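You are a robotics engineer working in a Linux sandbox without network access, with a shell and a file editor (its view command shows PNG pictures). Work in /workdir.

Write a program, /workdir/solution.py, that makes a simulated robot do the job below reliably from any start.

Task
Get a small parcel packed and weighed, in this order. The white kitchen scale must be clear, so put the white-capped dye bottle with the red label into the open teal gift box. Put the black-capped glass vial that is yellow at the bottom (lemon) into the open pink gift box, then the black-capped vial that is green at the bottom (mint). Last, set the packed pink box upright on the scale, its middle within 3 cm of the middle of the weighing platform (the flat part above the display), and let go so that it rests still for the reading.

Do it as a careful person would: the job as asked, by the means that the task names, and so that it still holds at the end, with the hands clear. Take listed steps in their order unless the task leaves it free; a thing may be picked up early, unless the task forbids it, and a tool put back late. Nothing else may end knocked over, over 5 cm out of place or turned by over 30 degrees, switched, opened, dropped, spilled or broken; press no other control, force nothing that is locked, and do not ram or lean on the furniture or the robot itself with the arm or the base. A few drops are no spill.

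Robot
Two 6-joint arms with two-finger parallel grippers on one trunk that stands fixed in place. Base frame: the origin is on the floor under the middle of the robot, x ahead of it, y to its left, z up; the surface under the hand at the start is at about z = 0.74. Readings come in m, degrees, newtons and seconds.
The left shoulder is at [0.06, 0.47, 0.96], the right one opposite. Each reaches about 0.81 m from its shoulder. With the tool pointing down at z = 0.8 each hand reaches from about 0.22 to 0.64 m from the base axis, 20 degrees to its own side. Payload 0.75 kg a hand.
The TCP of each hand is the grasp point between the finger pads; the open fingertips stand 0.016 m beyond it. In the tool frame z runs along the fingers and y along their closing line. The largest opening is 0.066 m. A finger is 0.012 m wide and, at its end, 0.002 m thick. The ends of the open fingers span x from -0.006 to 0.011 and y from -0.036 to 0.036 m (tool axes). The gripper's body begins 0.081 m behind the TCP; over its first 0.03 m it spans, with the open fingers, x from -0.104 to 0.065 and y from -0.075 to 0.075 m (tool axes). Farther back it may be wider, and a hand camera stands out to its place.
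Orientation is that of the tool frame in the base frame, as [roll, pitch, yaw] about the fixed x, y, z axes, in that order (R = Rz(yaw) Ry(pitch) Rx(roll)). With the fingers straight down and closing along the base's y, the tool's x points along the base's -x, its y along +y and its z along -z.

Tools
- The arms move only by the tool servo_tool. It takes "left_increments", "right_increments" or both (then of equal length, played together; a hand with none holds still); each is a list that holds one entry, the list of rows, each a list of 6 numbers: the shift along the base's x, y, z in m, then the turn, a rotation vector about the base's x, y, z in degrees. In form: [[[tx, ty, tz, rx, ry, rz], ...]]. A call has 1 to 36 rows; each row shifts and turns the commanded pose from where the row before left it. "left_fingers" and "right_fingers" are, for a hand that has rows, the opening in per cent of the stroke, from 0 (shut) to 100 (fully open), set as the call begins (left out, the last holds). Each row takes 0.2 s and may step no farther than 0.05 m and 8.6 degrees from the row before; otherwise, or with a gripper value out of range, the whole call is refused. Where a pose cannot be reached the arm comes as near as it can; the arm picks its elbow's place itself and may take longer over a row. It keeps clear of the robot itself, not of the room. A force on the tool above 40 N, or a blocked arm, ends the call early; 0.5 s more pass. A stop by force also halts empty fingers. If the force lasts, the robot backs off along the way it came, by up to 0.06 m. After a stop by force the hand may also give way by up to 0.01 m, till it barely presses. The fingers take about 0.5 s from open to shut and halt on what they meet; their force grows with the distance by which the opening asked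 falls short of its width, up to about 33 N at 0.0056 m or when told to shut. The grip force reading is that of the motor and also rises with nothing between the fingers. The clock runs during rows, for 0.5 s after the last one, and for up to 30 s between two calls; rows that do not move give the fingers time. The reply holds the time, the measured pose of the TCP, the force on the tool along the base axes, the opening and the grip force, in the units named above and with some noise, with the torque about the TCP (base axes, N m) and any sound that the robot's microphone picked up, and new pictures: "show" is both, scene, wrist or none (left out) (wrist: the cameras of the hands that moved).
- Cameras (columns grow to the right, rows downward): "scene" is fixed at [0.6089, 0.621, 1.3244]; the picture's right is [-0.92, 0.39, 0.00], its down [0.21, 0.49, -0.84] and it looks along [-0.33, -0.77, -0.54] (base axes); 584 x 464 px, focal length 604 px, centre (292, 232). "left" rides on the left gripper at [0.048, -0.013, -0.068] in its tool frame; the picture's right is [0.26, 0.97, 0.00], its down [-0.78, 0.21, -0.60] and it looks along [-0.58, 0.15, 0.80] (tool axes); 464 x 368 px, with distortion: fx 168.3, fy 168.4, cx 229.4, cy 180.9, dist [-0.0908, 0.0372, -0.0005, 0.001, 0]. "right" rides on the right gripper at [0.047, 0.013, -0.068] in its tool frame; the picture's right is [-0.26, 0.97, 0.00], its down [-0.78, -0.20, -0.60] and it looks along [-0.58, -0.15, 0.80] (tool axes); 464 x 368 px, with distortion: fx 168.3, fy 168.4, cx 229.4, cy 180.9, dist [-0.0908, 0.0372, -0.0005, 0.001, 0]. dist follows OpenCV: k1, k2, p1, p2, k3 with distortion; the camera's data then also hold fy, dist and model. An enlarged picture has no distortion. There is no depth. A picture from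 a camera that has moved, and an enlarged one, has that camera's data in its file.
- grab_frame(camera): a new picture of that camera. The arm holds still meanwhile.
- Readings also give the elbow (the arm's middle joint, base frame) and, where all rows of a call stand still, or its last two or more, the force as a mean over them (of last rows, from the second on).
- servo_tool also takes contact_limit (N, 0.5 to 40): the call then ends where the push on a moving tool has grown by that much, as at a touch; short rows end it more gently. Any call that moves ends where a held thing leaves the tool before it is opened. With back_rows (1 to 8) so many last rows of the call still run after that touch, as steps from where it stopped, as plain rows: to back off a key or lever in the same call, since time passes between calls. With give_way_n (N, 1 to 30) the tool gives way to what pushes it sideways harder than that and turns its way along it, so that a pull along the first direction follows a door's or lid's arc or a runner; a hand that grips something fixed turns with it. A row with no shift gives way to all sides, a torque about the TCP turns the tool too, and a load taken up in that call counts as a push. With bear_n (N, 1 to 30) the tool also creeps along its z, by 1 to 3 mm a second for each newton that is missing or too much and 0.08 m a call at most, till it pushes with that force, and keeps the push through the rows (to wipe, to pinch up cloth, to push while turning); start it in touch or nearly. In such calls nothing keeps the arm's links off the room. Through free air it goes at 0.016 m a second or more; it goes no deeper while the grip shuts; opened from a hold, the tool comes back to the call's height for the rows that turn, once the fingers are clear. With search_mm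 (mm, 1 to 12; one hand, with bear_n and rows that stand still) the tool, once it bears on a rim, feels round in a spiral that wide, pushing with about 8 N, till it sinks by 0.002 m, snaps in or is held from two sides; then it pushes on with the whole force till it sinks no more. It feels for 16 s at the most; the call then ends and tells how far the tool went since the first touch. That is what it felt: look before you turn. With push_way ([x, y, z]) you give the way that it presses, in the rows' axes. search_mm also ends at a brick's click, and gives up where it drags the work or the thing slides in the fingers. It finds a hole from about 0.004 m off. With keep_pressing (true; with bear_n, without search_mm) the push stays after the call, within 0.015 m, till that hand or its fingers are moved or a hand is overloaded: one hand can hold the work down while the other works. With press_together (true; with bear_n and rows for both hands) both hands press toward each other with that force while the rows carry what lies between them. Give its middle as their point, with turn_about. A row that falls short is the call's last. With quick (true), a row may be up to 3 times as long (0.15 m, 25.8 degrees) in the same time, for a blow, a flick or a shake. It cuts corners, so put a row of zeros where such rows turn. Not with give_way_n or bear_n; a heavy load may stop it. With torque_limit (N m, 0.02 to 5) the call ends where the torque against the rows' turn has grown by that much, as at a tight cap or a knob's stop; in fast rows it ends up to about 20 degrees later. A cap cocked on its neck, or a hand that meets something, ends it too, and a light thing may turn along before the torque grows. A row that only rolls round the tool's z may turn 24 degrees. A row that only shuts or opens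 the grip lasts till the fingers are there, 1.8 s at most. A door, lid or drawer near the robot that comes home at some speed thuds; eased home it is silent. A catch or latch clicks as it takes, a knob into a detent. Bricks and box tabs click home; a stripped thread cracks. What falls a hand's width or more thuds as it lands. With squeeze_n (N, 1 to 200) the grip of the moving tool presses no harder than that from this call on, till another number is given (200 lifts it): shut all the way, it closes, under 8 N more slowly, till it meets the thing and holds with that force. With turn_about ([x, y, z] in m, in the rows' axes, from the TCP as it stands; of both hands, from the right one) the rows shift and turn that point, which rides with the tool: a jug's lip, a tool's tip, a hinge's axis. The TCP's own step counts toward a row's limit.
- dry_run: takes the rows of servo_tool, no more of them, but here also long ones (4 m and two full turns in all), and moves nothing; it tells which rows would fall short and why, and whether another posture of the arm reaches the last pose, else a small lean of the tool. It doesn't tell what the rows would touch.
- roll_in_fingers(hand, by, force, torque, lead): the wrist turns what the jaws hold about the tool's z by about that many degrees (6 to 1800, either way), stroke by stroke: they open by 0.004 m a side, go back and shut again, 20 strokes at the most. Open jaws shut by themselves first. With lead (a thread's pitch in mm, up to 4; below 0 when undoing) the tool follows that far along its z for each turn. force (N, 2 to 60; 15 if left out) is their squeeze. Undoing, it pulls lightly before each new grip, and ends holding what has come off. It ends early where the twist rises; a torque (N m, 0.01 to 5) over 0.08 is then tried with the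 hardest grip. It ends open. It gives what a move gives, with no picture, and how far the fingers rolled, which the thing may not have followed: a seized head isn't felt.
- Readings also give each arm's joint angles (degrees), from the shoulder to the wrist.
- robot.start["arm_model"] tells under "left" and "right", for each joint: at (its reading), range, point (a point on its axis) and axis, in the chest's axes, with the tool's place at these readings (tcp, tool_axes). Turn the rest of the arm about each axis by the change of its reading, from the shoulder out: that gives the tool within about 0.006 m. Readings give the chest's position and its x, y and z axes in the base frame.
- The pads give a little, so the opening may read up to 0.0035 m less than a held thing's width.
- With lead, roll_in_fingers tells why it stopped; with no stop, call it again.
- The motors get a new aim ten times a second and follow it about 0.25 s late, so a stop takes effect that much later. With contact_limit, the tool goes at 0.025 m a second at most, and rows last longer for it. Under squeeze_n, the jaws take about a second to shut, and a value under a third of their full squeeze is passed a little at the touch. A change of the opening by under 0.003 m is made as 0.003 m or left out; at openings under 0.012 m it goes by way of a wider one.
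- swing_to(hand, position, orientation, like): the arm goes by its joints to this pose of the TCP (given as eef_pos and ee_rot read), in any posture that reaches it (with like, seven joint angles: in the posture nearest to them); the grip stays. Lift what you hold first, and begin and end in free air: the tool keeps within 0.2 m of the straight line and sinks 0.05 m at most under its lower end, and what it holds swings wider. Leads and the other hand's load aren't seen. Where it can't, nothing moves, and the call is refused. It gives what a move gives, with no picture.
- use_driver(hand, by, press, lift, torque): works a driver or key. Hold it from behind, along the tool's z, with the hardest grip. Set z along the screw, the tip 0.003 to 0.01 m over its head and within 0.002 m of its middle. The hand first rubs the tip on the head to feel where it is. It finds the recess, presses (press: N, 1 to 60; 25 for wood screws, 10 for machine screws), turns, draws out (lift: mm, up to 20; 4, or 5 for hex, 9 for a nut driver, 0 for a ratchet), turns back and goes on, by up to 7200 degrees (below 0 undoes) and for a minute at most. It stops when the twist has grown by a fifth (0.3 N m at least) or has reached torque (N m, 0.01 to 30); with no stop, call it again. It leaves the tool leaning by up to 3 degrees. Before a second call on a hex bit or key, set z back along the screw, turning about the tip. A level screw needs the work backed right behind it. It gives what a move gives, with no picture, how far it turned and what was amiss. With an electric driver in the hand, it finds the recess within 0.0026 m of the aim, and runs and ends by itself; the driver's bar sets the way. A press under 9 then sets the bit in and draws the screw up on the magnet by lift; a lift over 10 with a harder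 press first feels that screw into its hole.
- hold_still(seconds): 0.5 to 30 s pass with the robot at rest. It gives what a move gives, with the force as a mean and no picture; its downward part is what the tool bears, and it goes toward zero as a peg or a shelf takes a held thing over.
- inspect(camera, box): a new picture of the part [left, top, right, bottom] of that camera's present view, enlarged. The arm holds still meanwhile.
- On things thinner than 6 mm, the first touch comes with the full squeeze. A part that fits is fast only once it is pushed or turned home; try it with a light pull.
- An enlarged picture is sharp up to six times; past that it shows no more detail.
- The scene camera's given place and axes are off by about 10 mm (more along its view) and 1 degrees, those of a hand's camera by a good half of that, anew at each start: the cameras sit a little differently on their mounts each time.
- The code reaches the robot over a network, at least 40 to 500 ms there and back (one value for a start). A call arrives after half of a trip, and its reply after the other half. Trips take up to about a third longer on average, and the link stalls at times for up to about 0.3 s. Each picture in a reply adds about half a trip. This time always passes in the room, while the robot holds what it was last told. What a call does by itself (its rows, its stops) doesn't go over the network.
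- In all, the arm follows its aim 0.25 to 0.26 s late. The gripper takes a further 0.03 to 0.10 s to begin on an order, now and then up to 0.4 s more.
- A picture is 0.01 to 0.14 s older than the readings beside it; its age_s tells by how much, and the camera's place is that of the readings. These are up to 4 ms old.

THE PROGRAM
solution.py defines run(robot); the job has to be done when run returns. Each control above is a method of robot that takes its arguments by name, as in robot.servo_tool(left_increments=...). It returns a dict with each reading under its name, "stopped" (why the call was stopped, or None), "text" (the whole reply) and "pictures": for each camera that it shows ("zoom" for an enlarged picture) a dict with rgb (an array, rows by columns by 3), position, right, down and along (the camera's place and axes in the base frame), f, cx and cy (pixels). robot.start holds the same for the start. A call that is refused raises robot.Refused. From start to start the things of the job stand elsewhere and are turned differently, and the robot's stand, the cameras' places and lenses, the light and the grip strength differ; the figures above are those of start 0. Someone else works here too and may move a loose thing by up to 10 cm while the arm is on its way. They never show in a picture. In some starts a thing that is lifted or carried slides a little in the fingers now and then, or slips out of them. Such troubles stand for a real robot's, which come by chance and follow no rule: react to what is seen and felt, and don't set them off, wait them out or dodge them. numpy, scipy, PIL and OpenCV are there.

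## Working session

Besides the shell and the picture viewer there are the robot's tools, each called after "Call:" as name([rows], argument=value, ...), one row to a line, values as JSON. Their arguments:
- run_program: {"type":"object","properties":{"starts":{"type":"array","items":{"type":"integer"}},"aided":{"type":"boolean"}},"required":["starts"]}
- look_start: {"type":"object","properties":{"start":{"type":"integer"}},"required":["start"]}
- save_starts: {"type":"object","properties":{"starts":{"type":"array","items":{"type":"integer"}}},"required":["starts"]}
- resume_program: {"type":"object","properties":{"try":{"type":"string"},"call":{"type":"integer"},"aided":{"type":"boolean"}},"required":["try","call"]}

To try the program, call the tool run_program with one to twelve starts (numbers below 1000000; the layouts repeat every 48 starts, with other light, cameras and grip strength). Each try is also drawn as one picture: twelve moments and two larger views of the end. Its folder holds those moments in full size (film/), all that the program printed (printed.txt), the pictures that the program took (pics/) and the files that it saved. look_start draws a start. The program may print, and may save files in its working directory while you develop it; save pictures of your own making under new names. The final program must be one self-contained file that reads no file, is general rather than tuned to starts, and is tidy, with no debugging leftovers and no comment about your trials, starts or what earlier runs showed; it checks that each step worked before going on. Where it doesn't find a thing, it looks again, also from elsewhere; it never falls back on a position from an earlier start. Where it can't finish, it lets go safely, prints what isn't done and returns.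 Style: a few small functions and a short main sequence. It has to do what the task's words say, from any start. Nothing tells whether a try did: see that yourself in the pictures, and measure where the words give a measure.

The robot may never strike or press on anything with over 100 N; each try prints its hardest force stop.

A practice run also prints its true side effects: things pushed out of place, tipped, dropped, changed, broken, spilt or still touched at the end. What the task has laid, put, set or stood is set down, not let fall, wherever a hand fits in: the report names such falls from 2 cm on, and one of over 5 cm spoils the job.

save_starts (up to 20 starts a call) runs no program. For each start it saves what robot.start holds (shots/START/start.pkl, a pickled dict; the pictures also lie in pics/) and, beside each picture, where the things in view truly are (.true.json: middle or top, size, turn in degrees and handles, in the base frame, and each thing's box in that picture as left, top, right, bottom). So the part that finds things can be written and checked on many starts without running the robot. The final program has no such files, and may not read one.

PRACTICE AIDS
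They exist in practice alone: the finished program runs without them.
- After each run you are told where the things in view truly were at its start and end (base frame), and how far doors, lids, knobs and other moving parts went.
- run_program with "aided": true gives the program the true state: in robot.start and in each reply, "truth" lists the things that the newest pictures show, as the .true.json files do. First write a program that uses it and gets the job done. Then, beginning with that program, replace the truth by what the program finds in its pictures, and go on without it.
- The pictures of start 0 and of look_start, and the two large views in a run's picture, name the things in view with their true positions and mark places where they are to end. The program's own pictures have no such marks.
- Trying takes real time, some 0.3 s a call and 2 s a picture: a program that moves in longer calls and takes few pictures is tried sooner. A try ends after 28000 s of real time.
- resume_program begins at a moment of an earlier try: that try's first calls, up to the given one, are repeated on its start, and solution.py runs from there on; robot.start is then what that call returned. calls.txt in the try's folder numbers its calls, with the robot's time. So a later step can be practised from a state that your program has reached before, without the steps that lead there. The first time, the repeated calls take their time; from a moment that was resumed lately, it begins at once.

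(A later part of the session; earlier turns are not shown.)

```bash
cd /workdir && sed -n 780,1101p final.py
```

```text
            z[self.scale.inset(points) > 0] = TABLE + self.scale.height
        for box in (self.pink, self.teal):
            if thing in self.small and box.pose:
                z[box.inset(points) > 0] = box.pose.p[2] + box.floor
        return np.c_[points[:, :2], z]

    def send(self, hand, pose):
        """Moves a hand to a pose above the table, with the other one out of its way."""
        if self.active is not hand:
            self.active.travel(self.active.rest, near=0.03)
        self.active = hand
        hand.travel(pose)

    def park(self):
        for _ in range(3):
            with suppress(Setback):
                self.active.withdraw()
                return self.active.travel(self.active.rest, near=0.03)

    # Looking

    def mask(self, camera, view, thing, point=None):
        """Hides what the robot covers and, if the thing's place is known, what the boxes cover of it."""
        view.uncover()
        screens = camera.screens()
        for box in (self.pink, self.teal):
            if box.pose and box is not thing and point is not None:
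                screens += [box.pose.out(box.surface())] if thing in self.large else box.screens(view.eye, point)
        for screen in screens:
            view.cover(screen)

    def in_sight(self, camera, view, thing):
        """Whether enough of the thing would show to tell if it's still at its place."""
        self.mask(camera, view, thing, thing.middle())
        uv, _ = view.across(thing.outline(thing.pose.into(view.eye)), thing.pose)
        return view.clear[view.index(uv)].mean() > 0.33

    def search(self, view, thing, centre, half, stances, margin):
        """Scores and rough poses of the thing within a rectangle round centre, best first."""
        tile = np.r_[np.minimum(half, 0.06), 0]
        spread = np.r_[half, 0] - tile
        offsets, found = grid(-tile, tile, max(1.25 * margin, 1.5 / view.pixels_per_metre(centre))), []
        for middle in centre + grid(-spread, spread, 0.12):
            places = self.ground(middle + offsets, thing)
            if not spread.any() or view.clear[view.index(view.project(places))].any():
                found.append(max((best_place(view, thing.outline(s.into(view.eye - places.mean(0))), places + s.p, s.R, margin)
                                  for s in stances), key=lambda f: f[0]))
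        return sorted(found, key=lambda f: -f[0])

    def fit_near(self, camera, view, thing, pose):
        """The best fit of the thing's outline close to a pose."""
        middle = thing.middle(pose)
        if thing in self.small and view.pixels_per_metre(middle) < 1000 and view.colour([middle]) is not None:
            view = camera.close_up(view, middle)
        self.mask(camera, view, thing, middle)
        stances = [thing.stance(turn(UP, angle) @ pose.R) for angle in (0, -6, 6)]
        fits = []
        for rough in (self.search(view, thing, middle, np.full(2, 0.025), stances, thing.margin)[0][1], pose):
            rough = refine(view, thing.outline, rough, thing.slack * camera.doubt, 1.5 * thing.margin).pose
            fits.append(refine(view, thing.outline, rough, thing.slack * camera.doubt / 2, 0.5 * thing.margin))
        fit = max(fits, key=lambda f: f.worth - 4 * length(f.pose.p - pose.p))
        fit.marks = thing.shows(view, fit.pose)
        # Anywhere but on the table, the glass mirrors pale ground and washes the label's colours out.
        if fit.marks and thing in self.small and self.ground(fit.pose.p[None], thing)[0, 2] == TABLE:
            fit.marks = thing.labelled(view, fit.pose)
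        return fit

    def discover(self, camera, view, thing, areas):
        """Fits in these areas in which the thing's own marks show, and that no other thing accounts for."""
        def free(pose):
            return all(length(thing.middle(pose) - other.middle()) > 0.016 for other in self.others(thing, *self.large))

        for centre, half in areas:
            for stances, margin in thing.searches():
                self.mask(camera, view, thing)
                roughs = [rough for score, rough in self.search(view, thing, centre, half, stances, margin) if score > 0.2]
                for rough in [rough for rough in roughs if thing in self.large or free(rough)][:3]:
                    for angle in thing.look_alikes:
                        fit = self.fit_near(camera, view, thing, Pose(rough.p, turn(UP, angle) @ rough.R))
                        if fit.marks and fit.match > 0.55 and fit.worth > 0.42 and (thing in self.large or free(fit.pose)):
                            yield fit

    def spot(self, camera, view, thing, wide=True):
        """Looks for a thing where it was last seen, then nearby, then everywhere. Notes its pose and returns the fit, if any."""
        best, areas = None, []
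        if thing.pose:
            areas.append((thing.middle(), NEARBY))
            fit = self.fit_near(camera, view, thing, thing.pose)
            if fit.match > 0.45 and fit.seen > 0.25 and fit.marks is not False:
                best = fit
        if wide and not best:
            areas.append((WORK_MIDDLE, WORK_HALF))
        candidates = self.discover(camera, view, thing, areas)
        while (not best or best.match < 0.7) and (fit := next(candidates, None)):
            if not best or fit.worth > 1.1 * best.worth:
                best = fit
        if best:
            thing.seen_at(best.pose)
        return best

    def watch(self, hand, thing):
        """Brings a thing, its contents and the large things near the hand up to date."""
        view, known = hand.view(), thing.pose
        for other in self.large:
            if other not in (thing, hand.load) and hand.faces(other.pose.p) and self.in_sight(hand, view, other):
                self.spot(hand, view, other, wide=False)
        in_sight = self.in_sight(hand, view, thing)
        if not (in_sight and self.spot(hand, view, thing, wide=False)):
            if (thing in self.large or not in_sight) and self.spot(self.scene, self.scene.view(), thing, wide=False):
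                if length(thing.pose.p - known.p) < 0.022:
                    thing.seen_at(known)
            elif in_sight:
                raise Setback(f"the {thing.name} isn't where it was")
        for other in thing.contents if hand.load else ():
            if self.in_sight(hand, view, other):
                self.spot(hand, view, other, wide=False)

    def cameras(self, thing):
        """Cameras to look for a thing with, one after another: first as they stand, then from the lookouts."""
        yield self.active
        yield self.scene
        for hand in sorted(self.hands, key=lambda h: h is not self.active):
            for lookout in (hand.lookouts_over(thing.middle()) if thing.pose else []) + hand.lookouts:
                self.send(hand, lookout)
                yield hand
            self.send(hand, hand.rest)
            yield self.scene

    def find(self, *things):
        """Looks till each of the things has been seen anew."""
        missing = list(things)
        for camera in self.cameras(things[-1]):
            view = camera.view()
            for thing in things:
                if thing in missing and self.spot(camera, view, thing):
                    missing.remove(thing)
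                elif thing not in missing and self.in_sight(camera, view, thing):
                    self.spot(camera, view, thing, wide=False)
            if not missing:
                return
        raise Impasse(f"the {missing[0].name} can't be found")

    def survey(self):
        """Finds the things, and by the large ones the errors of both arms and of the scene camera."""
        for hand in self.hands:
            hand.travel(hand.rest, near=0.03)
        view = self.scene.view()
        sighted = {thing: thing.pose.p for thing in self.large + self.small if self.spot(self.scene, view, thing)}
        for hand in self.hands[::-1]:
            for lookout in hand.lookouts:
                self.send(hand, lookout)
                view = hand.view()
                near = [thing for thing in self.large if not thing.pose or hand.faces(thing.pose.p)]
                fits = [fit for thing in near if (fit := self.spot(hand, view, thing))]
                if fits:
                    hand.measure_lean(fits)
                    break
        view = View(view.picture, self.active.correction())
        errors = [thing.pose.p - sighted[thing] for thing in self.large if self.spot(self.active, view, thing) and thing in sighted]
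        self.scene.offset = np.median(errors or [np.zeros(3)], 0)
        for thing in sighted.keys() & self.small:
            thing.pose = thing.pose.shifted(self.scene.offset)
        missing = [thing for thing in self.large + self.small if not thing.pose]
        if missing:
            self.find(*missing)

    # Planning

    def obstacles(self, point, *but):
        """What gives distances from each thing round a point. For work in it a box is hollow; on it, the scale is ground."""
        inside = {t: t in self.large and t.inset(point) > -0.005 for t in self.others(*but) if length(t.pose.p - point) < 0.3}
        return [partial(t.distance, hollow=within) for t, within in inside.items() if not (within and t is self.scale)]

    def room(self, points, obstacles):
        """The least distance from each set of points to the obstacles and to the robot's stand."""
        stand = np.maximum(points[..., 0] - STAND_FRONT, points[..., 2] - STAND_TOP)
        return np.min([stand] + [distance(points) for distance in obstacles], (0, -1))

    def strain(self, hand, p, R, points, obstacles):
        """The cost of having the tool at each of the places p: about 1 where reach or room run out."""
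        stretch, bend, roll = hand.posture(p, R)
        cost = pinch(stretch, 0.5, FULL_STRETCH) + pinch(bend, 45, 15) + pinch(roll, 0, 95)
        if cost.min() < 2.5:
            points = points @ R.T
            points = points[points[:, 2] + p[..., 2].min() < TABLE + 0.15]
            cost = cost + pinch(self.room(p[..., None, :] + points, obstacles), 0.03, 0.004)
        return cost

    def rate_grip(self, hand, thing, point, R, cost):
        """Adds to a grip's cost for strain, for a poor view, and for being like one that was tried before."""
        tool = thing.grasp(point, R)
        obstacles = self.obstacles(thing.pose.out(point), *([thing] if thing in self.small else thing.contents))
        cost += self.strain(hand, tool.p, R, hand_points(thing.opening), obstacles) + 0.2 * abs(R[2, 2] + 0.99)
        if thing in self.small and cost < 2.5:
            sight = np.linspace(thing.middle(), tool.out(LENS) + 0.03 * UP, 30)
            cost += 0.4 * (self.room(sight, obstacles) < 0.007)
        cost += 0.15 * sum(t is thing and h is hand and length(twist(R, tried)) < 25 for t, h, tried in self.tried)
        return cost, hand, point, tool

    def plan_place(self, hand, axes, hold, thing, target):
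        """The cost, the tool's pose and the fall that is left, of the best place for a thing taken with these axes."""
        spots, costs = target.spots()
        held = hold.out(thing.surface())
        points = np.vstack([hand_points(thing.width + 0.02), held])
        obstacles = self.obstacles(target.pose.p, thing, *thing.contents)
        ways = [(turn(UP, angle) @ axes, 0) for angle in range(-150, 151, 10)]
        if lying(axes @ hold.R):
            ways = [(tool_axes(heading, tilt), fall) for heading in range(-150, 151, 15) for tilt in range(0, 41, 10)
                    for fall in (0, 0.008, 0.015, 0.025, 0.035)]
        best, here = (np.inf, None, 0), hand.pose().p
        for R, fall in ways:
            p = spots + fall * UP - level(R @ thing.middle(hold)) - (held @ R.T)[:, 2].min() * UP
            cost = costs + pinch(length(twist(axes, R)), 0, 200) + (fall / 0.032) ** 2 + 0.5 * np.minimum(length(level(p - here)), 0.05)
            if target is self.scale:
                cost += 0.2 * np.sin(np.radians(2 * bearing(target.pose.R.T @ R @ hold.R[:, 0]))) ** 2
            if cost.min() < best[0]:
                cost += self.strain(hand, p, R, points, obstacles)
            if cost.min() < best[0]:
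                best = (cost.min(), Pose(p[cost.argmin()], R), fall)
        return best

    def plan(self, thing, target, hands):
        """The hand, the point on the thing and the tool's orientation with which to take it to the target."""
        grips = [min((self.rate_grip(hand, thing, *grip) for grip in alike), key=lambda g: g[0])
                 for hand in hands for alike in thing.grips()]
        least, plan = 4, None
        for cost, hand, point, tool in sorted(grips, key=lambda g: g[0]):
            if cost < min(0.8 * least, 2.5):
                cost += self.plan_place(hand, tool.R, tool.inverse() * thing.pose, thing, target)[0]
                if cost < least:
                    least, plan = cost, (hand, point, tool.R)
        if not plan:
            raise Setback(f"there's no way in sight to bring the {thing.name} to the {target.name}")
        return plan

    def carry_height(self, hand, goal):
        """How high the hand has to be on its way: a box stays low if nothing is in its path."""
        start, thing = hand.taken_at, hand.load
        if thing in self.small:
            return TRAVEL_HEIGHT
        low = max(start.p[2], goal.p[2]) + 0.035
        way = [Pose(start.p + s * (goal.p - start.p), turn(twist(start.R, goal.R), s) @ start.R) for s in np.linspace(0, 1, 9)]
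        swept = np.vstack([(pose.at_height(low) * hand.hold).out(thing.surface()) for pose in way])
        return low if self.room(swept, self.obstacles((start.p + goal.p) / 2, thing, self.scale, *thing.contents)) > 0.012 else TRAVEL_HEIGHT + 0.015


# ---------------------------------------------------------------- the steps

def take(bench, thing, target):
    """Closes in on a thing by eye, and grips it. Returns the hand."""
    hand, point, R = bench.plan(thing, target, bench.hands)
    bench.send(hand, thing.grasp(point, R).backed_off())
    hand.step(gap=thing.opening)
    bench.watch(hand, thing)
    hand, point, R = bench.plan(thing, target, [hand])
    bench.tried.append((thing, hand, R))
    hand.travel(thing.grasp(point, R).at_height(TRAVEL_HEIGHT), near=0.01)
    for height, near in ((0.065, 0.008), (0.03, 0.003)):
        aim = thing.grasp(point, R)
        hand.sink(aim.shifted(height * UP), near)
        bench.watch(hand, thing)
        if length(thing.grasp(point, R).p - aim.p) > 0.018:
            raise Setback(f"the {thing.name} has moved")
    hand.sink(thing.grasp(point, R), 0.003)
    hand.grip(thing, point)
    return hand


def put(bench, hand, target):
    """Carries what the hand holds to the target, and sets it down there."""
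    def aim():
        cost, goal, fall = bench.plan_place(hand, hand.taken_at.R, hand.hold, hand.load, target)
        if cost > 3:
            raise Setback(f"the {hand.name} hand has no room at the {target.name}")
        return goal, fall

    goal, fall = aim()
    height = bench.carry_height(hand, goal)
    hand.travel(goal.backed_off() if hand.load in bench.small else goal.at_height(height), height)
    for _ in range(4):
        bench.watch(hand, target)
        goal, fall = aim()
        now = hand.pose()
        if length(level(goal.p - now.p)) < 0.012 and length(twist(now.R, hand.within_reach(goal.at_height(height)).R)) < 15:
            break
        hand.travel(goal.at_height(height), height, near=0.008)
    if fall:
        hand.sink(goal, 0.003)
    else:
        hand.touch_down(goal)
    hand.release()
    hand.travel(goal.backed_off())


def bring(bench, thing, target):
    """Gets a thing into or onto its target, till a new look shows that it's there."""
    for attempt in range(TRIES):
        try:
            if attempt:
                bench.active.withdraw()
                bench.find(target, thing)
                if target.bears(thing):
                    target.contents.append(thing)
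                    return
            put(bench, take(bench, thing, target), target)
        except Setback as setback:
            print(f"Trying again: {setback}")
    raise Impasse(f"the {thing.name} doesn't get to the {target.name}")


def run(robot):
    bench = Bench(robot)
    steps = [(bench.bottle, bench.teal), (bench.lemon, bench.pink), (bench.mint, bench.pink), (bench.pink, bench.scale)]
    try:
        bench.survey()
        while steps:
            bring(bench, *steps[0])
            steps.pop(0)
        print("The parcel is packed and stands on the scale.")
    except (Impasse, Setback, robot.Refused) as trouble:
        print(f"Stopped, as {trouble}. Not done:", "; ".join(f"{a.name} to {b.name}" for a, b in steps))
    bench.park()
```

```bash
cd /workdir && for f in tail.py build.sh ed.py replay.py mkset.py ds.py t19.py t21.py t22.py t29.py; do echo "=== $f"; cat $f; done; ls runs sets
```

```text
=== tail.py


# ======================= dev harness =======================
import pickle as _pk, sys as _sys, traceback as _tb, time as _time
_run = run
_LOG, _OUT, _TR = [], [], {}
def _say(*a):
    _OUT.append(f'[{len(_LOG)}] ' + ' '.join(str(x) for x in a))
def _note(r):
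    T = r.get('truth')
    if T:
        for t in T:
            n = {'kitchen scale': 'scale', 'red dye bottle': 'dye bottle', 'lemon scent vial': 'lemon vial', 'mint scent vial': 'mint vial'}.get(t['name'])
            if t['name'] == 'gift box':
                c = np.array(t['centre'])
                n = 'teal box' if c[0] > .44 and c[1] > 0 else 'pink box'
            if n:
                if n in _TR and length(np.array(t['centre']) - _TR[n]['centre']) > .002 and not any(h.load and (h.load.name == n or h.load.name == 'pink box' and 'vial' in n) for h in _H): _say('TRUTH moved', n, _TR[n]['centre'], '->', t['centre'], t.get('foot_top_z'), t.get('tilt'))
                _TR[n] = t
_H, _W = [], {}
class _Proxy:
    def __init__(s, robot): s._r = robot; s.start = robot.start; s.Refused = robot.Refused; _LOG.append(('start', {}, robot.start)); _note(robot.start)
    def __getattr__(s, k):
        def f(**kw):
            w = _time.time(); r = getattr(s._r, k)(**kw); _W[k] = _W.get(k, 0) + _time.time() - w; _LOG.append((k, kw, r)); _note(r)
            if k == 'servo_tool':
                h = 'left' if 'left_increments' in kw else 'right'; d = np.sum(kw[h + '_increments'][0], 0)
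                _say('  mv', h[0], (d[:3] * 1000).round(1), f'{length(d[3:]):.0f}d', kw.get(h + '_fingers', ''), '->', (np.array(r[h + '_eef_pos']) * 1000).round(1), 'F', np.round(r[h + '_ft_force']), 'gap', r[h + '_finger_gap'], f"t{r['t']:.0f}", r['stopped'] or '')
            return r
        return f
def _wrap(owner, name, after):
    f = owner[name] if isinstance(owner, dict) else getattr(owner, name)
    def g(*a, **k):
        t0 = _time.process_time(); r = f(*a, **k); after(r, _time.process_time() - t0, *a, **k); return r
    if isinstance(owner, dict): owner[name] = g
    else: setattr(owner, name, g)
def _fit(r, dt, b, cam, view, thing, *a, **k):
    t = _TR.get(thing.name); e = ''
    if t: e = ((thing.middle(r.pose) - t['centre']) * 1000).round(0)
    _say(' fit', cam.name, thing.name, f'm{r.match:.2f} s{r.seen:.2f}', r.marks, r.pose.p.round(3), 'err', e, 'tilt', np.degrees(r.pose.R[:2, 2]).round(1), f'yaw{bearing(r.pose.R[:, 0]):.0f}')
_wrap(Bench, 'fit_near', _fit)
_wrap(Bench, 'search', lambda r, dt, b, v, thing, c, rad, *a: rad[0] > .03 and _say(' search', thing.name, rad[0], [round(float(x[0]), 2) for x in r[:4]], f'{dt:.1f}s'))
_wrap(Bench, 'spot', lambda r, dt, b, cam, v, thing, *a, **k: _say('SPOT', cam.name, thing.name, r and f'm{r.match:.2f} s{r.seen:.2f} {r.pose.p.round(3)} ' + ('LYING ' if lying(r.pose.R) else '') + (str(((thing.middle(r.pose) - _TR[thing.name]['centre']) * 1000).round(0)) if thing.name in _TR else '')))
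_wrap(Bench, 'plan', lambda r, dt, b, thing, *a: _say('PLAN', thing.name, r[0].name, f'head{bearing(r[2][:, 1]) - 90:.0f} tilt{np.degrees(np.arccos(min(1, -r[2][2, 2]))):.0f} {dt:.1f}s'))
_wrap(Bench, 'plan_place', lambda r, dt, b, hand, axes, hold, thing, *a: hand.load and _say('PLACE', thing.name, f'{r[0]:.2f}', r[1] and r[1].p.round(3), r[1] and f'head{bearing(r[1].R[:, 1]) - 90:.0f}', 'fall', r[2]))
_wrap(Hand, 'measure_lean', lambda r, dt, h, *a: _say('LEAN', h.name, h.lean.round(1), round(h.rise * 1000, 1), 'mount', (h.offset * 1000).round(1)))
_wrap(Hand, '__init__', lambda r, dt, h, *a: _H.append(h))
_wrap(Hand, 'grip', lambda r, dt, h, t, pt: _say('GRIP', t.name, h.gap(), (h.pose().into(t.pose.out(pt)) * 1000).round(1)))
_wrap(Hand, 'touch_down', lambda r, dt, h, g: _say('TOUCH', h.load.name, ((h.pose().p - g.p) * 1000).round(1)))
_wrap(Bench, 'carry_height', lambda r, dt, *a: r != TRAVEL_HEIGHT and _say('CARRY', round(r, 3)))
_print = print
def print(*a): _say('PRINT', *a); _print(*a)
def run(robot):
    try: _run(_Proxy(robot))
    except BaseException as e: _say(_tb.format_exc()); _print(_tb.format_exc()[-600:])
    finally:
        _say('WALL', _W, _time.process_time())
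        if type(robot).__name__ != 'Replay':
            open('dev.txt', 'w').write('\n'.join(_OUT) + '\n'); _pk.dump(_LOG, open('log.pkl', 'wb'))
=== build.sh
#!/bin/sh
cd /workdir && cat final.py tail.py > solution.py && python3 -m py_compile solution.py && echo built
=== ed.py
class Ed:
    def __init__(s,p='/workdir/final.py'): s.p=p; s.t=open(p).read()
    def rep(s,a,b,n=1):
        assert s.t.count(a)==n,(s.t.count(a),a)
        s.t=s.t.replace(a,b)
    def between(s,a,b,new):
        assert s.t.count(a)==1,(s.t.count(a),a)
        i=s.t.index(a); j=s.t.index(b,i); s.t=s.t[:i]+new+s.t[j:]
    def save(s): open(s.p,'w').write(s.t)
=== replay.py
import sys, pickle, importlib.util, numpy as np
class Diverged(BaseException): pass
class Replay:
    class Refused(Exception): pass
    def __init__(s, L, stop=10**9): s.L=L; s.i=1; s.start=L[0][2]; s.stop=stop
    def __getattr__(s,k):
        def f(**kw):
            if s.i>=min(len(s.L),s.stop) or s.L[s.i][0]!=k: raise Diverged(f'{s.i} {k}')
            s.i+=1; return s.L[s.i-1][2]
        return f
def load(path='/workdir/solution.py'):
    sp=importlib.util.spec_from_file_location('sol',path); m=importlib.util.module_from_spec(sp); sys.modules['sol']=m; sp.loader.exec_module(m); return m
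def log(run): return pickle.load(open(f'/workdir/runs/{run}/log.pkl','rb'))
=== mkset.py
"""replay runs with their own solution and record every fit_near's inputs"""
import sys, pickle, copy, numpy as np
from replay import *
def record(run):
    S=load(f'/workdir/runs/{run}/solution.py'); out=[]; pics={}
    fn=S.Bench.fit_near; rf=S.refine; last={}
    def refine(view,*a,**k): last['view']=view; return rf(view,*a,**k)
    S.refine=refine
    def fit_near(b,cam,view,thing,pose,*a,**k):
        r=fn(b,cam,view,thing,pose,*a,**k); v=last['view']; t=S._TR.get(thing.name); c=cam.correction()
        out.append(dict(run=run,call=len(S._LOG),cam=cam.name,pic=v.picture,corr=(c.p,c.R),clear=np.packbits(v.clear),doubt=cam.doubt,name=thing.name,
            start=(pose.p,pose.R),known=thing.pose is pose,fit=(r.pose.p,r.pose.R,r.match,r.seen,r.marks),truth=copy.deepcopy(t),
            poses={o.name:(o.pose.p,o.pose.R) for o in b.large+b.small if o.pose},tool=None if cam.name=='scene' else (cam.pose().p,cam.pose().R)))
        return r
    S.Bench.fit_near=fit_near; S._print=lambda *a:None
    S.run(Replay(log(run)))
    pickle.dump(out,open(f'/workdir/sets/{run}.pkl','wb')); print(run,len(out),len(S._LOG),len(log(run)))
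if __name__=='__main__':
    for r in sys.argv[1:]: record(r)
=== ds.py
import pickle, glob, numpy as np, cv2
from replay import load
from mont import mont
S=load('/workdir/final.py')
def items(name,pat='*'):
    for f in sorted(glob.glob(f'/workdir/sets/{pat}.pkl')):
        for d in pickle.load(open(f,'rb')):
            if d['name']==name: yield d
def view(d):
    v=S.View(d['pic'],S.Pose(*d['corr'])); v.clear=np.unpackbits(d['clear'])[:v.clear.size].reshape(v.clear.shape); return v
def show(view,th,pose,half=.06,n=300,gamma=.6):
    e=th.outline(pose.into(view.eye)); c=view.project(th.middle(pose)); h=int(half*view.pixels_per_metre(th.middle(pose))); k=n/2/h
    M=np.array([[k,0,n/2-k*c[0]],[0,k,n/2-k*c[1]]]); im=cv2.warpAffine((255*(view.picture['rgb']/255)**gamma).astype(np.uint8),M,(n,n),flags=cv2.INTER_CUBIC)
    uv,_=view.across(e,pose); ok=view.clear[view.index(uv)]
    for u,o in zip(uv,ok): cv2.circle(im,tuple(np.round(M@[*u,1]).astype(int)),1,(0,255,0) if o else (255,0,0),-1)
    return im
def label(im,s):
    cv2.putText(im,s,(3,14),0,.45,(255,255,0),1); return im
=== t19.py
from ds import *; import sys
D=pickle.load(open('sets/bottle.pk','rb'))
class Cam:
    def __init__(s,d): s.doubt=d['doubt']
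    def close_up(s,v,m): return v
def bench(d):
    b=S.Bench.__new__(S.Bench); b.scale,b.pink,b.teal=S.Scale('scale'),S.Box('pink box',0),S.Box('teal box',1)
    b.bottle,b.lemon,b.mint=S.Bottle('dye bottle'),S.Vial('lemon vial',True),S.Vial('mint vial',False); b.large=[b.pink,b.teal,b.scale]; b.small=[b.bottle,b.lemon,b.mint]
    for t in b.large+b.small:
        if t.name in d['poses']: t.pose=S.Pose(*d['poses'][t.name])
    b.mask=lambda *a:None
    return b
if __name__=='__main__':
  ims=[]; E={}
  for d in D:
    b=bench(d); v=view(d); f=b.fit_near(Cam(d),v,b.bottle,S.Pose(*d['start']))
    e=(f.pose.out([0,0,.067])-d['truth']['centre']-[0,0,.033])*1000
    E.setdefault(d['run'][9:]+d['cam'][0],[]).append(f"{f.match:.2f}{'' if f.marks else '!'} {e[0]:.0f},{e[1]:.0f},{e[2]:.0f}")
    ims.append((f.match,label(show(v,b.bottle,f.pose,.05,250),f"{d['run'][9:]} {d['call']} m{f.match:.2f} {f.marks}")))
  for k,v in E.items(): print(k,' | '.join(v[:9]))
  print(np.percentile([m for m,_ in ims],[0,10,50,90]))
  mont([i for _,i in sorted(ims,key=lambda x:x[0])[:18]],6,'v/w.png')
=== t21.py
from t19 import *
rows=[]; ims=[]
for name in('pink box','teal box','scale'):
  for d in items(name):
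    if not d['known'] or d['cam']=='scene': continue
    b=bench(d); th={t.name:t for t in b.large}[name]; v=view(d); st=S.Pose(*d['start'])
    if np.linalg.norm(th.middle(st)-d['truth']['centre'])>.06: continue
    f=b.fit_near(Cam(d),v,th,st)
    g=S.refine(v,th.outline,st,th.slack*d['doubt'],1.5*th.margin).pose; g=S.refine(v,th.outline,g,th.slack*d['doubt']/2,.5*th.margin)
    e=lambda p:((th.middle(p)-d['truth']['centre'])*1000).round(0)
    bad=np.linalg.norm(f.pose.p-g.pose.p)>.004 or np.linalg.norm(e(f.pose))>12 or f.match<.65
    rows.append((name,f.match,np.linalg.norm(e(f.pose)),np.linalg.norm(e(g.pose))))
    if bad:
        print(d['run'][9:],d['call'],name,d['cam'],f"z{d['tool'][0][2]:.2f} st",e(st),f'search {f.match:.2f} {f.seen:.2f}',e(f.pose),(f.spread[:3]*1000).round(0),f'direct {g.match:.2f} {g.seen:.2f}',e(g.pose))
for n in('pink box','teal box','scale'):
    r=np.array([x[1:] for x in rows if x[0]==n]); print(n,len(r),np.percentile(r,[0,10,50,90,100],0).round(2).T)
=== t22.py
from t19 import *; import sys
ims=[]
for a in sys.argv[1:]:
  name,run,call=a.split(':'); name=name.replace('_',' ')
  for d in items(name,run):
    if d['call']==int(call) and d['known']:
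        b=bench(d); th={t.name:t for t in b.large+b.small}[name]; v=view(d); f=b.fit_near(Cam(d),v,th,S.Pose(*d['start']))
        k=1.5; im=cv2.resize((255*(v.picture['rgb']/255)**.7).astype(np.uint8),None,fx=k,fy=k,interpolation=cv2.INTER_CUBIC)
        e=th.outline(f.pose.into(v.eye)); uv,_=v.across(e,f.pose); tg,n,st,seen=S.find_edges(v,e,f.pose,2.5,2)
        for u,o,s,t in zip(uv,seen,st,tg): cv2.circle(im,tuple(np.round((u+.5)*k-.5).astype(int)),1,(0,0,255) if not o else (0,255,0) if s>.6 and np.linalg.norm(t-u)<1.6 else (255,255,0),-1)
        ims.append(label(im[:450],f'{run} {call} {f.match:.2f}')); break
mont(ims,2,'v/w.png')
=== t29.py
import sys,re,numpy as np
from replay import log
for run in sys.argv[1:]:
    L=log(run); T=open(f'runs/{run}/dev.txt').read().split('\n')
    g=[l for l in T if 'GRIP pink' in l][-1]; i=int(g[1:g.index(']')]); t=[l for l in T if 'TOUCH pink' in l][-1]; j=int(t[1:t.index(']')])
    h='left' if 'left_increments' in L[i-1][1] else 'right'
    def box(k,ref):
        b=[t for t in L[k][2]['truth'] if t['name']=='gift box']; return min(b,key=lambda t:np.linalg.norm(np.array(t['centre'])-ref))
    def rel(k):
        from scipy.spatial.transform import Rotation as Ro
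        r=L[k][2]; p=np.array(r[h+'_eef_pos']); b=box(k,p); R=Ro.from_euler('xyz',r[h+'_ee_rot'],degrees=True).as_matrix(); y=R[:,1]*[1,1,0]; y/=np.linalg.norm(y); x=np.cross(y,[0,0,1]); d=np.array(b['centre'])-p
        return (np.array([d@x,d@y,d[2]])*1000).round(0),b['tilt']
    spots=[l for l in T if 'SPOT' in l and 'pink' in l and int(l[1:l.index(']')])<i][-1]
    sc=[l for l in T if 'SPOT' in l and 'scale m' in l and int(l[1:l.index(']')])<j][-2:]
    pan=[t for t in L[0][2]['truth'] if 'pan' in t['name']][0]['top']
    print(run,h,'end off',((np.array(box(j,pan)['centre'])-pan)*1000).round(0)[:2],'| grip',*rel(i-1),'lift',*rel(i),'carried',*rel(i+1),'down',*rel(j-1),'free',*rel(j)); print('   ',spots,'|',g,'|',t); print('   ',*sc)
runs:
004_start2
004_start4
005_start1
005_start27
005_start9
006_start14
007_start0
008_start0
009_start0
009_start1
009_start6
010_start0
010_start1
010_start18
010_start19
010_start3
010_start36
010_start5
010_start7
011_start10
011_start17
011_start19
011_start24
011_start26
011_start3
011_start4
011_start6
011_start7
011_start9

sets:
010_start0.pkl
010_start1.pkl
010_start18.pkl
010_start19.pkl
010_start36.pkl
010_start5.pkl
010_start7.pkl
011_start10.pkl
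011_start17.pkl
011_start19.pkl
011_start24.pkl
011_start26.pkl
011_start3.pkl
011_start4.pkl
011_start6.pkl
011_start7.pkl
011_start9.pkl
bottle.pk
vials.pk
```

```bash
cd /workdir && time python3 t21.py 2>&1 | tail -70
```

```text
9 12 teal box left z0.97 st [ -0. -27.   8.] search 0.81 1.00 [ -3. -18.   1.] [3. 1. 2.] direct 0.81 1.00 [ -3. -18.   1.]
9 15 teal box left z0.94 st [ -3. -18.   1.] search 0.65 0.40 [11. -8.  1.] [2. 3. 2.] direct 0.42 0.45 [  7. -20.   5.]
9 21 teal box left z0.91 st [11. -8.  1.] search 0.60 0.59 [-14. -15.  -8.] [2. 2. 2.] direct 0.28 0.57 [11.  1.  4.]
9 24 teal box left z0.85 st [-14. -15.  -8.] search 0.57 0.51 [-10. -16. -12.] [3. 3. 1.] direct 0.57 0.51 [-10. -16. -12.]
9 31 teal box left z0.95 st [-10. -16. -12.] search 0.78 0.68 [-3. -6.  1.] [1. 1. 1.] direct 0.22 0.66 [ -4.  -7. -10.]
9 48 teal box left z0.95 st [-7. -6. -1.] search 0.85 0.88 [  2. -11.   7.] [1. 1. 1.] direct 0.85 0.88 [  2. -11.   7.]
9 53 teal box left z0.86 st [  2. -11.   7.] search 0.59 0.46 [ 3. -8.  6.] [2. 1. 1.] direct 0.59 0.46 [ 3. -8.  6.]
9 106 teal box left z0.93 st [ 3. -8.  6.] search 0.70 0.73 [ 10. -10.   1.] [2. 1. 1.] direct 0.70 0.73 [ 10. -10.   1.]
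9 109 teal box left z0.91 st [ 10. -10.   1.] search 0.57 0.63 [11. -9. -2.] [2. 2. 1.] direct 0.56 0.61 [  8. -11.   1.]
9 138 teal box left z0.95 st [11. -9. -2.] search 0.99 0.44 [ -0. -13.  -2.] [4. 1. 2.] direct 0.99 0.44 [ -0. -13.  -2.]
9 140 teal box left z0.92 st [ -0. -13.  -2.] search 0.97 0.46 [ -2. -13.  -1.] [4. 1. 2.] direct 0.97 0.46 [ -2. -13.  -1.]
9 142 teal box left z0.88 st [ -2. -13.  -1.] search 0.77 0.44 [ -1. -12.  -1.] [5. 1. 2.] direct 0.75 0.44 [ -1. -12.  -0.]
0 10 scale right z0.97 st [9. 2. 6.] search 0.90 0.28 [ 1. 18.  6.] [1. 6. 6.] direct 0.40 0.33 [ 8. 14.  9.]
0 108 scale right z0.96 st [ 1.  0. -1.] search 1.00 0.37 [9. 7. 6.] [1. 2. 2.] direct 1.00 0.37 [9. 7. 6.]
0 116 scale right z0.94 st [9. 7. 5.] search 0.98 0.43 [7. 8. 7.] [1. 2. 2.] direct 0.98 0.43 [7. 7. 8.]
1 10 scale right z0.98 st [ 5.  6. -5.] search 0.90 0.67 [ -9. -20. -19.] [1. 4. 4.] direct 0.09 0.59 [ 4.  7. -5.]
1 13 scale left z0.98 st [ -9. -20. -19.] search 0.97 0.72 [ -6. -11.   2.] [0. 0. 1.] direct 0.97 0.72 [ -6. -11.   2.]
1 100 scale right z0.94 st [-1. -3.  2.] search 1.00 0.39 [  0. -13.  -1.] [1. 2. 2.] direct 1.00 0.39 [  0. -13.  -1.]
1 113 scale right z0.95 st [  1. -13.  -1.] search 0.97 0.50 [-13.  -4.   4.] [1. 4. 2.] direct 0.97 0.50 [-13.  -4.   4.]
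19 130 scale right z0.96 st [ 8.  6. -3.] search 0.86 0.37 [12.  8.  1.] [2. 2. 2.] direct 0.86 0.37 [12.  8.  1.]
19 180 scale right z0.96 st [ 7.  2. -3.] search 1.00 0.28 [12. -1. -3.] [1. 2. 3.] direct 1.00 0.28 [12. -1. -3.]
36 10 scale right z0.98 st [ -1. -22.   7.] search 0.92 0.34 [-3. -1.  2.] [1. 5. 5.] direct 0.71 0.36 [ -2. -16.  13.]
36 223 scale left z0.90 st [25.  3.  2.] search 0.87 0.46 [-0. -1. -1.] [1. 2. 2.] direct 0.20 0.45 [31.  1.  2.]
5 13 scale left z0.98 st [-13.  15.   4.] search 0.98 0.71 [ 7. -6.  2.] [1. 0. 1.] direct 0.61 0.64 [ 2. -1. 12.]
7 19 scale right z0.98 st [21. -7. -1.] search 0.94 0.41 [ -6. -26. -11.] [1. 6. 6.] direct 0.15 0.49 [ 17. -14.  -2.]
7 22 scale left z0.97 st [ -6. -26. -11.] search 1.00 0.43 [ 9. 11. -1.] [1. 1. 2.] direct 0.32 0.45 [  9. -27.  -9.]
10 9 scale right z0.98 st [5. 6. 7.] search 0.91 0.68 [  1. -14. -11.] [1. 5. 5.] direct 0.43 0.62 [2. 5. 6.]
10 12 scale left z0.98 st [  1. -14. -11.] search 0.95 0.74 [ 8. 13. -1.] [1. 0. 1.] direct 0.30 0.66 [  6. -31.  -2.]
17 12 scale left z0.98 st [ 3. 22. 11.] search 0.97 0.64 [ 5. 13.  1.] [1. 0. 1.] direct 0.97 0.64 [ 5. 13.  1.]
19 94 scale right z0.96 st [ 6. -1. -3.] search 0.88 0.39 [13. -2. -3.] [1. 3. 2.] direct 0.88 0.39 [13. -2. -3.]
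19 140 scale left z0.95 st [ 3. -2.  2.] search 1.00 0.14 [ 2.  3. -0.] [1. 6. 3.] direct 1.00 0.13 [ 1. -2.  2.]
24 9 scale right z0.98 st [-2. 21. -5.] search 0.92 0.68 [ 9.  3. -0.] [1. 4. 4.] direct 0.49 0.67 [-5.  7. -3.]
24 58 scale right z0.96 st [2. 6. 0.] search 0.96 0.61 [17.  4. -1.] [1. 3. 2.] direct 0.96 0.61 [17.  4. -1.]
24 61 scale right z0.94 st [17.  4. -1.] search 0.92 0.64 [16.  3. -0.] [1. 3. 2.] direct 0.92 0.64 [15.  4. -1.]
24 90 scale right z0.95 st [16.  3. -0.] search 0.96 0.50 [21.  1.  0.] [1. 3. 3.] direct 0.94 0.51 [20.  2. -1.]
24 92 scale right z0.95 st [21.  1.  0.] search 0.95 0.55 [19.  2. -0.] [1. 3. 3.] direct 0.95 0.55 [19.  2. -0.]
24 112 scale right z0.91 st [19.  2. -0.] search 0.91 0.43 [17. 10.  2.] [2. 4. 2.] direct 0.91 0.43 [17. 10.  2.]
26 17 scale left z0.98 st [-5. -5. -3.] search 0.97 0.75 [ -3. -17.   4.] [1. 1. 1.] direct 0.96 0.75 [ -3. -17.   4.]
26 184 scale left z0.93 st [-5. -2. -0.] search 0.00 0.00 [-5. -2. -0.] [6. 6. 3.] direct 0.00 0.00 [-5. -2. -0.]
26 220 scale left z0.95 st [  1. -10.  -1.] search 1.00 0.17 [  7. -12.   0.] [1. 4. 3.] direct 1.00 0.17 [  7. -12.   0.]
3 9 scale right z0.97 st [-18. -10.  13.] search 0.89 0.46 [15.  5.  1.] [1. 5. 5.] direct 0.54 0.29 [-20.  -5.  10.]
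3 12 scale left z0.98 st [15.  5.  1.] search 0.95 0.62 [-3.  0.  1.] [1. 1. 1.] direct 0.47 0.74 [14.  0.  2.]
4 107 scale right z0.96 st [-0. -1. -1.] search 0.84 0.63 [ 9. -3. -1.] [1. 2. 2.] direct 0.46 0.63 [ 3. -2. -2.]
6 12 scale left z0.97 st [ -7. -11.   0.] search 0.41 0.88 [-0. -8. -4.] [1. 2. 4.] direct 0.41 0.88 [-0. -8. -3.]
6 12 scale left z0.98 st [ 0. 29. -1.] search 0.95 0.95 [ 8. 14.  1.] [0. 0. 1.] direct 0.95 0.95 [ 8. 14.  1.]
6 15 scale left z0.94 st [ 8. 14.  1.] search 0.99 0.53 [10. 17.  2.] [1. 0. 1.] direct 0.99 0.53 [10. 17.  2.]
6 19 scale left z0.91 st [10. 17.  2.] search 1.00 0.43 [ 6. 14.  0.] [1. 1. 1.] direct 1.00 0.43 [ 6. 14. -0.]
6 21 scale left z0.87 st [ 6. 14.  0.] search 0.98 0.42 [ 6. 14.  0.] [1. 0. 1.] direct 0.98 0.42 [ 6. 14.  0.]
6 84 scale right z0.96 st [ 6. 14.  0.] search 0.93 0.45 [ 2. -5.  0.] [1. 3. 3.] direct 0.47 0.45 [ 3. 14.  0.]
6 133 scale left z0.95 st [ 2. -4. -2.] search 1.00 0.18 [ 7. 15.  0.] [4. 1. 3.] direct 0.00 0.16 [ 2. -4. -2.]
6 169 scale left z0.95 st [ 8. 12.  1.] search 0.76 0.21 [-1. 10. -0.] [1. 1. 3.] direct 0.65 0.24 [ 8. 10.  1.]
7 9 scale right z0.98 st [21. -7. -1.] search 0.93 0.39 [ -6. -27. -10.] [1. 6. 6.] direct 0.18 0.39 [ 16. -13.   5.]
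7 12 scale left z0.98 st [ -6. -27. -10.] search 1.00 0.43 [ 9. 11. -1.] [1. 1. 2.] direct 0.31 0.45 [  9. -28.  -8.]
7 118 scale right z0.95 st [1. 4. 1.] search 1.00 0.28 [ 7. 10.  7.] [3. 2. 2.] direct 1.00 0.28 [ 7. 10.  7.]
7 151 scale right z0.95 st [ 7. 10.  7.] search 0.80 0.30 [-4. -7. -3.] [1. 3. 2.] direct 0.47 0.34 [-2.  9.  6.]
9 9 scale right z0.98 st [-8.  3. -3.] search 0.95 0.59 [ 16. -17. -12.] [1. 5. 5.] direct 0.06 0.50 [-2.  1. -4.]
9 12 scale left z0.98 st [ 16. -17. -12.] search 0.97 0.72 [ -3. -19.   5.] [1. 0. 1.] direct 0.45 0.88 [ 15. -17. -18.]
9 21 scale left z0.91 st [ 5. -1. -0.] search 1.00 0.32 [-14.   1.  -5.] [1. 1. 1.] direct 0.39 0.36 [ 6. -0. -5.]
9 24 scale left z0.85 st [-14.   1.  -5.] search 0.83 0.38 [-16.  -0.  -6.] [2. 1. 1.] direct 0.83 0.38 [-16.  -0.  -6.]
9 91 scale right z0.96 st [-16.  -0.  -6.] search 0.96 0.49 [16. -9.  0.] [1. 2. 2.] direct 0.29 0.54 [-21.  -2.  -6.]
9 134 scale left z0.95 st [16. -9.  0.] search 0.87 0.13 [16. -5.  0.] [6. 1. 3.] direct 0.87 0.13 [16. -5.  0.]
pink box 318 [[ 0.    0.71  0.88  1.    1.  ]
 [ 0.    1.41  6.32 14.09 45.66]
 [ 0.    2.    6.4  15.35 37.35]]
teal box 205 [[ 0.44  0.62  0.8   0.96  1.  ]
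 [ 1.    3.22 10.05 16.3  28.67]
 [ 0.    3.43 10.34 16.51 35.74]]
scale 191 [[ 0.    0.88  0.97  1.    1.  ]
 [ 0.    2.24  7.14 15.84 29.41]
 [ 0.    2.45  7.28 16.16 31.64]]
real	1m16.712s
user	1m16.206s
sys	0m0.652s
```

```bash
cd /workdir && python3 t21.py 2>&1 | grep "pink box" | head -70
```

```text
0 10 pink box right z0.97 st [12. 10. 13.] search 0.95 0.82 [-1. 12.  5.] [1. 1. 1.] direct 0.94 0.82 [-1. 12.  5.]
1 10 pink box right z0.98 st [-2.  2. -9.] search 1.00 0.93 [  0. -18.  -3.] [2. 2. 1.] direct 1.00 0.93 [  0. -18.  -3.]
1 13 pink box left z0.98 st [  0. -18.  -3.] search 0.86 0.31 [-10. -17.  -0.] [3. 6. 6.] direct 0.57 0.30 [ -4. -21.  -1.]
1 13 pink box left z0.98 st [-10. -17.  -0.] search 0.84 0.31 [ -9. -14.  -1.] [2. 3. 3.] direct 0.84 0.31 [ -9. -14.  -1.]
1 153 pink box right z0.95 st [ -8. -14.  -3.] search 0.88 0.89 [  7. -10.   2.] [0. 1. 1.] direct 0.76 0.89 [  7. -10.   2.]
1 196 pink box right z0.99 st [ 3. -9.  1.] search 0.91 0.65 [ 9. -8.  0.] [1. 1. 1.] direct 0.91 0.65 [ 8. -8.  0.]
1 242 pink box left z0.93 st [ -7. -13.  -3.] search 0.90 0.78 [-1. -5.  7.] [1. 1. 1.] direct 0.73 0.80 [ -6. -10.   1.]
18 13 pink box left z0.97 st [-4. -4. -2.] search 0.85 0.11 [10.  2.  0.] [1. 3. 3.] direct 0.12 0.14 [-3.  0. -2.]
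18 288 pink box right z0.94 st [ 4. -1.  1.] search 0.58 1.00 [  8. -10.  -1.] [1. 1. 1.] direct 0.58 1.00 [  8. -11.  -2.]
18 294 pink box right z0.86 st [ 2. -7. -2.] search 0.61 0.63 [ 6. -8. -3.] [2. 1. 1.] direct 0.59 0.63 [ 6. -8. -3.]
19 52 pink box right z0.93 st [-6. -1. -3.] search 0.61 0.49 [ 2.  6. -3.] [1. 2. 1.] direct 0.61 0.49 [ 2.  6. -3.]
19 68 pink box right z0.95 st [3. 5. 1.] search 0.55 0.39 [-0.  1. -3.] [1. 2. 1.] direct 0.55 0.39 [-0.  1. -3.]
19 81 pink box right z0.93 st [3. 5. 1.] search 0.33 0.04 [16. 11.  1.] [4. 6. 3.] direct 0.00 0.00 [3. 5. 1.]
19 86 pink box right z0.95 st [-3. -6. -1.] search 0.58 0.42 [ 1.  6. -3.] [1. 2. 2.] direct 0.55 0.41 [2. 3. 1.]
19 101 pink box right z0.95 st [3. 6. 1.] search 0.43 0.41 [ 2.  7. -3.] [2. 6. 1.] direct 0.43 0.41 [ 2.  7. -3.]
19 112 pink box right z0.93 st [3. 6. 1.] search 0.00 0.00 [3. 6. 1.] [6. 6. 3.] direct 0.00 0.00 [3. 6. 1.]
19 132 pink box right z0.95 st [4. 5. 2.] search 0.64 0.45 [ 1.  3. -2.] [1. 2. 1.] direct 0.64 0.45 [ 1.  3. -2.]
19 221 pink box left z0.94 st [ 29. -10.   0.] search 0.92 0.57 [-1.  0. -0.] [1. 1. 1.] direct 0.49 0.47 [28. -9.  0.]
19 229 pink box left z0.94 st [ 28. -10.  -0.] search 0.92 0.57 [-1.  0.  0.] [1. 1. 1.] direct 0.50 0.47 [25. -8.  0.]
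19 237 pink box left z0.94 st [ 30. -10.  -0.] search 0.92 0.57 [-1.  0. -0.] [1. 1. 1.] direct 0.49 0.45 [ 29. -10.   0.]
19 245 pink box left z0.94 st [ 29. -10.   0.] search 0.92 0.57 [-1.  1.  0.] [1. 1. 1.] direct 0.50 0.47 [25. -8.  0.]
19 253 pink box left z0.94 st [ 29. -10.   0.] search 0.93 0.57 [-0.  0. -0.] [1. 1. 1.] direct 0.49 0.47 [26. -8.  0.]
19 262 pink box left z0.94 st [24. -8.  0.] search 0.92 0.57 [-1.  0.  0.] [1. 1. 1.] direct 0.52 0.45 [25. -8.  0.]
19 270 pink box left z0.94 st [ 30. -10.  -0.] search 0.93 0.57 [-1.  0. -0.] [1. 1. 1.] direct 0.49 0.46 [25. -8.  0.]
19 279 pink box left z0.93 st [24. -8. -0.] search 0.90 0.57 [-1.  0. -0.] [1. 1. 1.] direct 0.58 0.45 [23. -8. -0.]
36 13 pink box left z0.98 st [-4. -2.  2.] search 0.86 0.70 [ 1.  5. -7.] [1. 2. 2.] direct 0.78 0.68 [-1.  4.  2.]
36 160 pink box left z0.98 st [-1. -1.  0.] search 0.75 0.46 [-10.  -2.   2.] [2. 3. 2.] direct 0.69 0.45 [-6.  3.  5.]
36 170 pink box right z0.94 st [-10.  -2.   2.] search 0.73 0.41 [5. 2. 1.] [2. 2. 2.] direct 0.44 0.34 [-9.  2.  2.]
7 19 pink box right z0.98 st [16. -5. -3.] search 1.00 0.62 [  8. -14.  -5.] [2. 2. 2.] direct 1.00 0.62 [  8. -15.  -4.]
7 22 pink box left z0.97 st [  8. -14.  -5.] search 0.82 0.30 [-9.  9. -5.] [4. 5. 6.] direct 0.74 0.29 [-10.   4. -10.]
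7 22 pink box left z0.98 st [-9.  9. -5.] search 0.80 0.30 [-14.   7.  -5.] [3. 3. 3.] direct 0.80 0.30 [-14.   7.  -5.]
10 12 pink box left z0.98 st [ 4. -9. -4.] search 0.86 0.59 [  5.  10. -11.] [1. 2. 2.] direct 0.69 0.57 [ 4. 12. -1.]
10 12 pink box left z0.98 st [  5.  10. -11.] search 0.85 0.59 [4. 0. 1.] [1. 2. 2.] direct 0.80 0.59 [ 6. -4. -7.]
10 15 pink box left z0.94 st [4. 0. 1.] search 0.97 1.00 [-17.   3.  -1.] [1. 3. 1.] direct 0.96 1.00 [-16.   3.  -1.]
10 20 pink box left z0.89 st [-17.   3.  -1.] search 0.95 0.71 [-15.  -4.  -1.] [1. 2. 1.] direct 0.95 0.71 [-15.  -4.  -1.]
10 22 pink box left z0.86 st [-15.  -4.  -1.] search 0.68 0.70 [-16.  -5.  -1.] [2. 2. 1.] direct 0.68 0.70 [-16.  -5.  -1.]
10 49 pink box left z0.96 st [-16.  -5.  -1.] search 0.94 0.84 [ 0.  2. -3.] [1. 1. 1.] direct 0.37 0.85 [-16.  -2.  -5.]
17 9 pink box right z0.98 st [ 3. 20.  8.] search 0.76 0.75 [ -6. -14.  -8.] [1. 1. 2.] direct 0.09 0.55 [ 6. 23.  9.]
17 12 pink box left z0.98 st [ -6. -14.  -8.] search 0.85 0.83 [ 8. 12. -7.] [1. 2. 2.] direct 0.27 0.64 [ -3. -16.  -8.]
17 106 pink box left z0.94 st [ 1. -9.  3.] search 1.00 0.79 [6. 6. 1.] [1. 1. 1.] direct 0.33 0.77 [ 1. -9.  1.]
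19 45 pink box right z0.93 st [-6. -0. -1.] search 0.57 0.45 [ 0.  3. -3.] [1. 2. 1.] direct 0.57 0.45 [ 0.  3. -3.]
19 60 pink box right z0.95 st [3. 4. 1.] search 0.61 0.38 [ 1.  0. -2.] [1. 2. 1.] direct 0.58 0.39 [ 4. 11. -2.]
24 12 pink box left z0.98 st [-4. -1. -1.] search 0.96 0.40 [11.  7. -2.] [1. 3. 2.] direct 0.96 0.40 [11.  7. -2.]
24 45 pink box right z0.93 st [11.  7. -2.] search 0.99 0.30 [-5.  1.  0.] [2. 1. 3.] direct 0.30 0.34 [ 1. 10. -4.]
24 77 pink box right z0.95 st [5. 1. 2.] search 0.84 0.74 [13.  1.  3.] [1. 1. 1.] direct 0.84 0.74 [13.  1.  3.]
24 112 pink box right z0.91 st [8. 4. 3.] search 0.60 0.54 [5. 4. 3.] [1. 2. 1.] direct 0.60 0.54 [5. 4. 3.]
26 17 pink box left z0.98 st [ 2. -3. -1.] search 0.77 0.31 [ 22. -40.  -1.] [2. 7. 5.] direct 0.20 0.42 [ 4. -2. -1.]
26 17 pink box left z0.98 st [ 22. -40.  -1.] search 0.82 0.30 [ 23. -29.  -5.] [1. 3. 2.] direct 0.82 0.30 [ 23. -29.  -5.]
26 63 pink box right z0.96 st [ 23. -29.  -5.] search 0.94 0.50 [ 5. -5.  0.] [1. 1. 1.] direct 0.40 0.59 [ 16. -27.  -1.]
26 179 pink box left z0.93 st [ 2. -2.  1.] search 0.59 0.88 [ 2. -1.  0.] [1. 2. 1.] direct 0.58 0.88 [ 2. -2.  0.]
26 182 pink box left z0.90 st [ 2. -1.  0.] search 0.60 0.49 [ 10. -25.   1.] [2. 3. 2.] direct 0.36 0.41 [-1. -3.  0.]
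26 184 pink box left z0.93 st [ 10. -25.   1.] search 0.78 0.44 [  7. -24.  -0.] [2. 3. 2.] direct 0.77 0.44 [  7. -23.   1.]
26 188 pink box left z0.95 st [  4. -13.  -1.] search 0.65 0.91 [ 0. -4.  2.] [1. 1. 1.] direct 0.55 0.93 [ 3. -6. -0.]
26 191 pink box left z0.90 st [ 0. -4.  2.] search 1.00 0.38 [  1. -11.   9.] [1. 2. 1.] direct 1.00 0.38 [  1. -11.   9.]
26 220 pink box left z0.95 st [ 2. -5.  3.] search 0.77 0.75 [ 8. -6.  7.] [1. 1. 1.] direct 0.77 0.75 [ 8. -6.  7.]
3 9 pink box right z0.97 st [-13. -13.  17.] search 0.79 0.79 [8. 2. 3.] [1. 1. 2.] direct 0.53 0.79 [ 1. -3. 15.]
3 15 pink box left z0.94 st [4. 1. 0.] search 0.86 0.44 [ 4. -1. -1.] [1. 2. 2.] direct 0.87 0.42 [2. 1. 2.]
4 12 pink box left z0.98 st [ 2. -6. -0.] search 0.87 0.38 [ -7.   5. -11.] [1. 4. 3.] direct 0.65 0.39 [-5.  9. -7.]
4 12 pink box left z0.98 st [ -7.   5. -11.] search 0.91 0.37 [-13.  -4.  -1.] [1. 3. 2.] direct 0.14 0.40 [-11.   6. -11.]
6 12 pink box left z0.97 st [-0. -3. -0.] search 0.98 0.84 [ -1.  26. -15.] [1. 1. 1.] direct 0.23 0.69 [ 8. -8. -0.]
6 12 pink box left z0.98 st [ -1.  26. -15.] search 0.98 0.84 [ 6. 13.  0.] [1. 1. 1.] direct 0.92 0.85 [ 5. 16. -3.]
6 15 pink box left z0.94 st [ 6. 13.  0.] search 0.88 0.50 [11. 15. -2.] [2. 1. 2.] direct 0.87 0.50 [10. 15. -2.]
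6 19 pink box left z0.91 st [11. 15. -2.] search 0.58 0.44 [ 7. 10. -5.] [2. 2. 2.] direct 0.58 0.44 [ 7. 10. -5.]
6 21 pink box left z0.87 st [ 7. 10. -5.] search 0.52 0.30 [ 5. 12. -3.] [3. 2. 2.] direct 0.52 0.30 [ 5. 12. -3.]
6 43 pink box left z0.94 st [ 5. 12. -3.] search 0.99 0.40 [ 4. 12. -2.] [1. 3. 3.] direct 0.99 0.40 [ 4. 12. -2.]
6 54 pink box left z0.96 st [ 4. 12. -2.] search 0.93 0.89 [ 7. 12. -2.] [1. 1. 1.] direct 0.93 0.89 [ 7. 12. -2.]
6 56 pink box left z0.95 st [ 7. 12. -2.] search 0.98 0.52 [ 9. 13. -1.] [1. 1. 1.] direct 0.98 0.52 [ 9. 13. -1.]
6 67 pink box left z0.95 st [ 9. 13. -1.] search 1.00 0.79 [ 8. 13. -2.] [1. 1. 1.] direct 1.00 0.79 [ 8. 13. -2.]
6 105 pink box left z0.93 st [-1. -3. -0.] search 0.98 0.75 [ 6. 12. -1.] [1. 1. 1.] direct 0.98 0.75 [ 6. 12. -1.]
6 108 pink box left z0.90 st [ 6. 12. -1.] search 0.99 0.47 [ 5. 11. -0.] [1. 1. 1.] direct 0.99 0.47 [ 5. 11. -0.]
```

```bash
cd /workdir && python3 t22.py pink_box:011_start26:179 pink_box:011_start26:182 pink_box:011_start26:184 pink_box:011_start26:191
```

```text
(no output)
```

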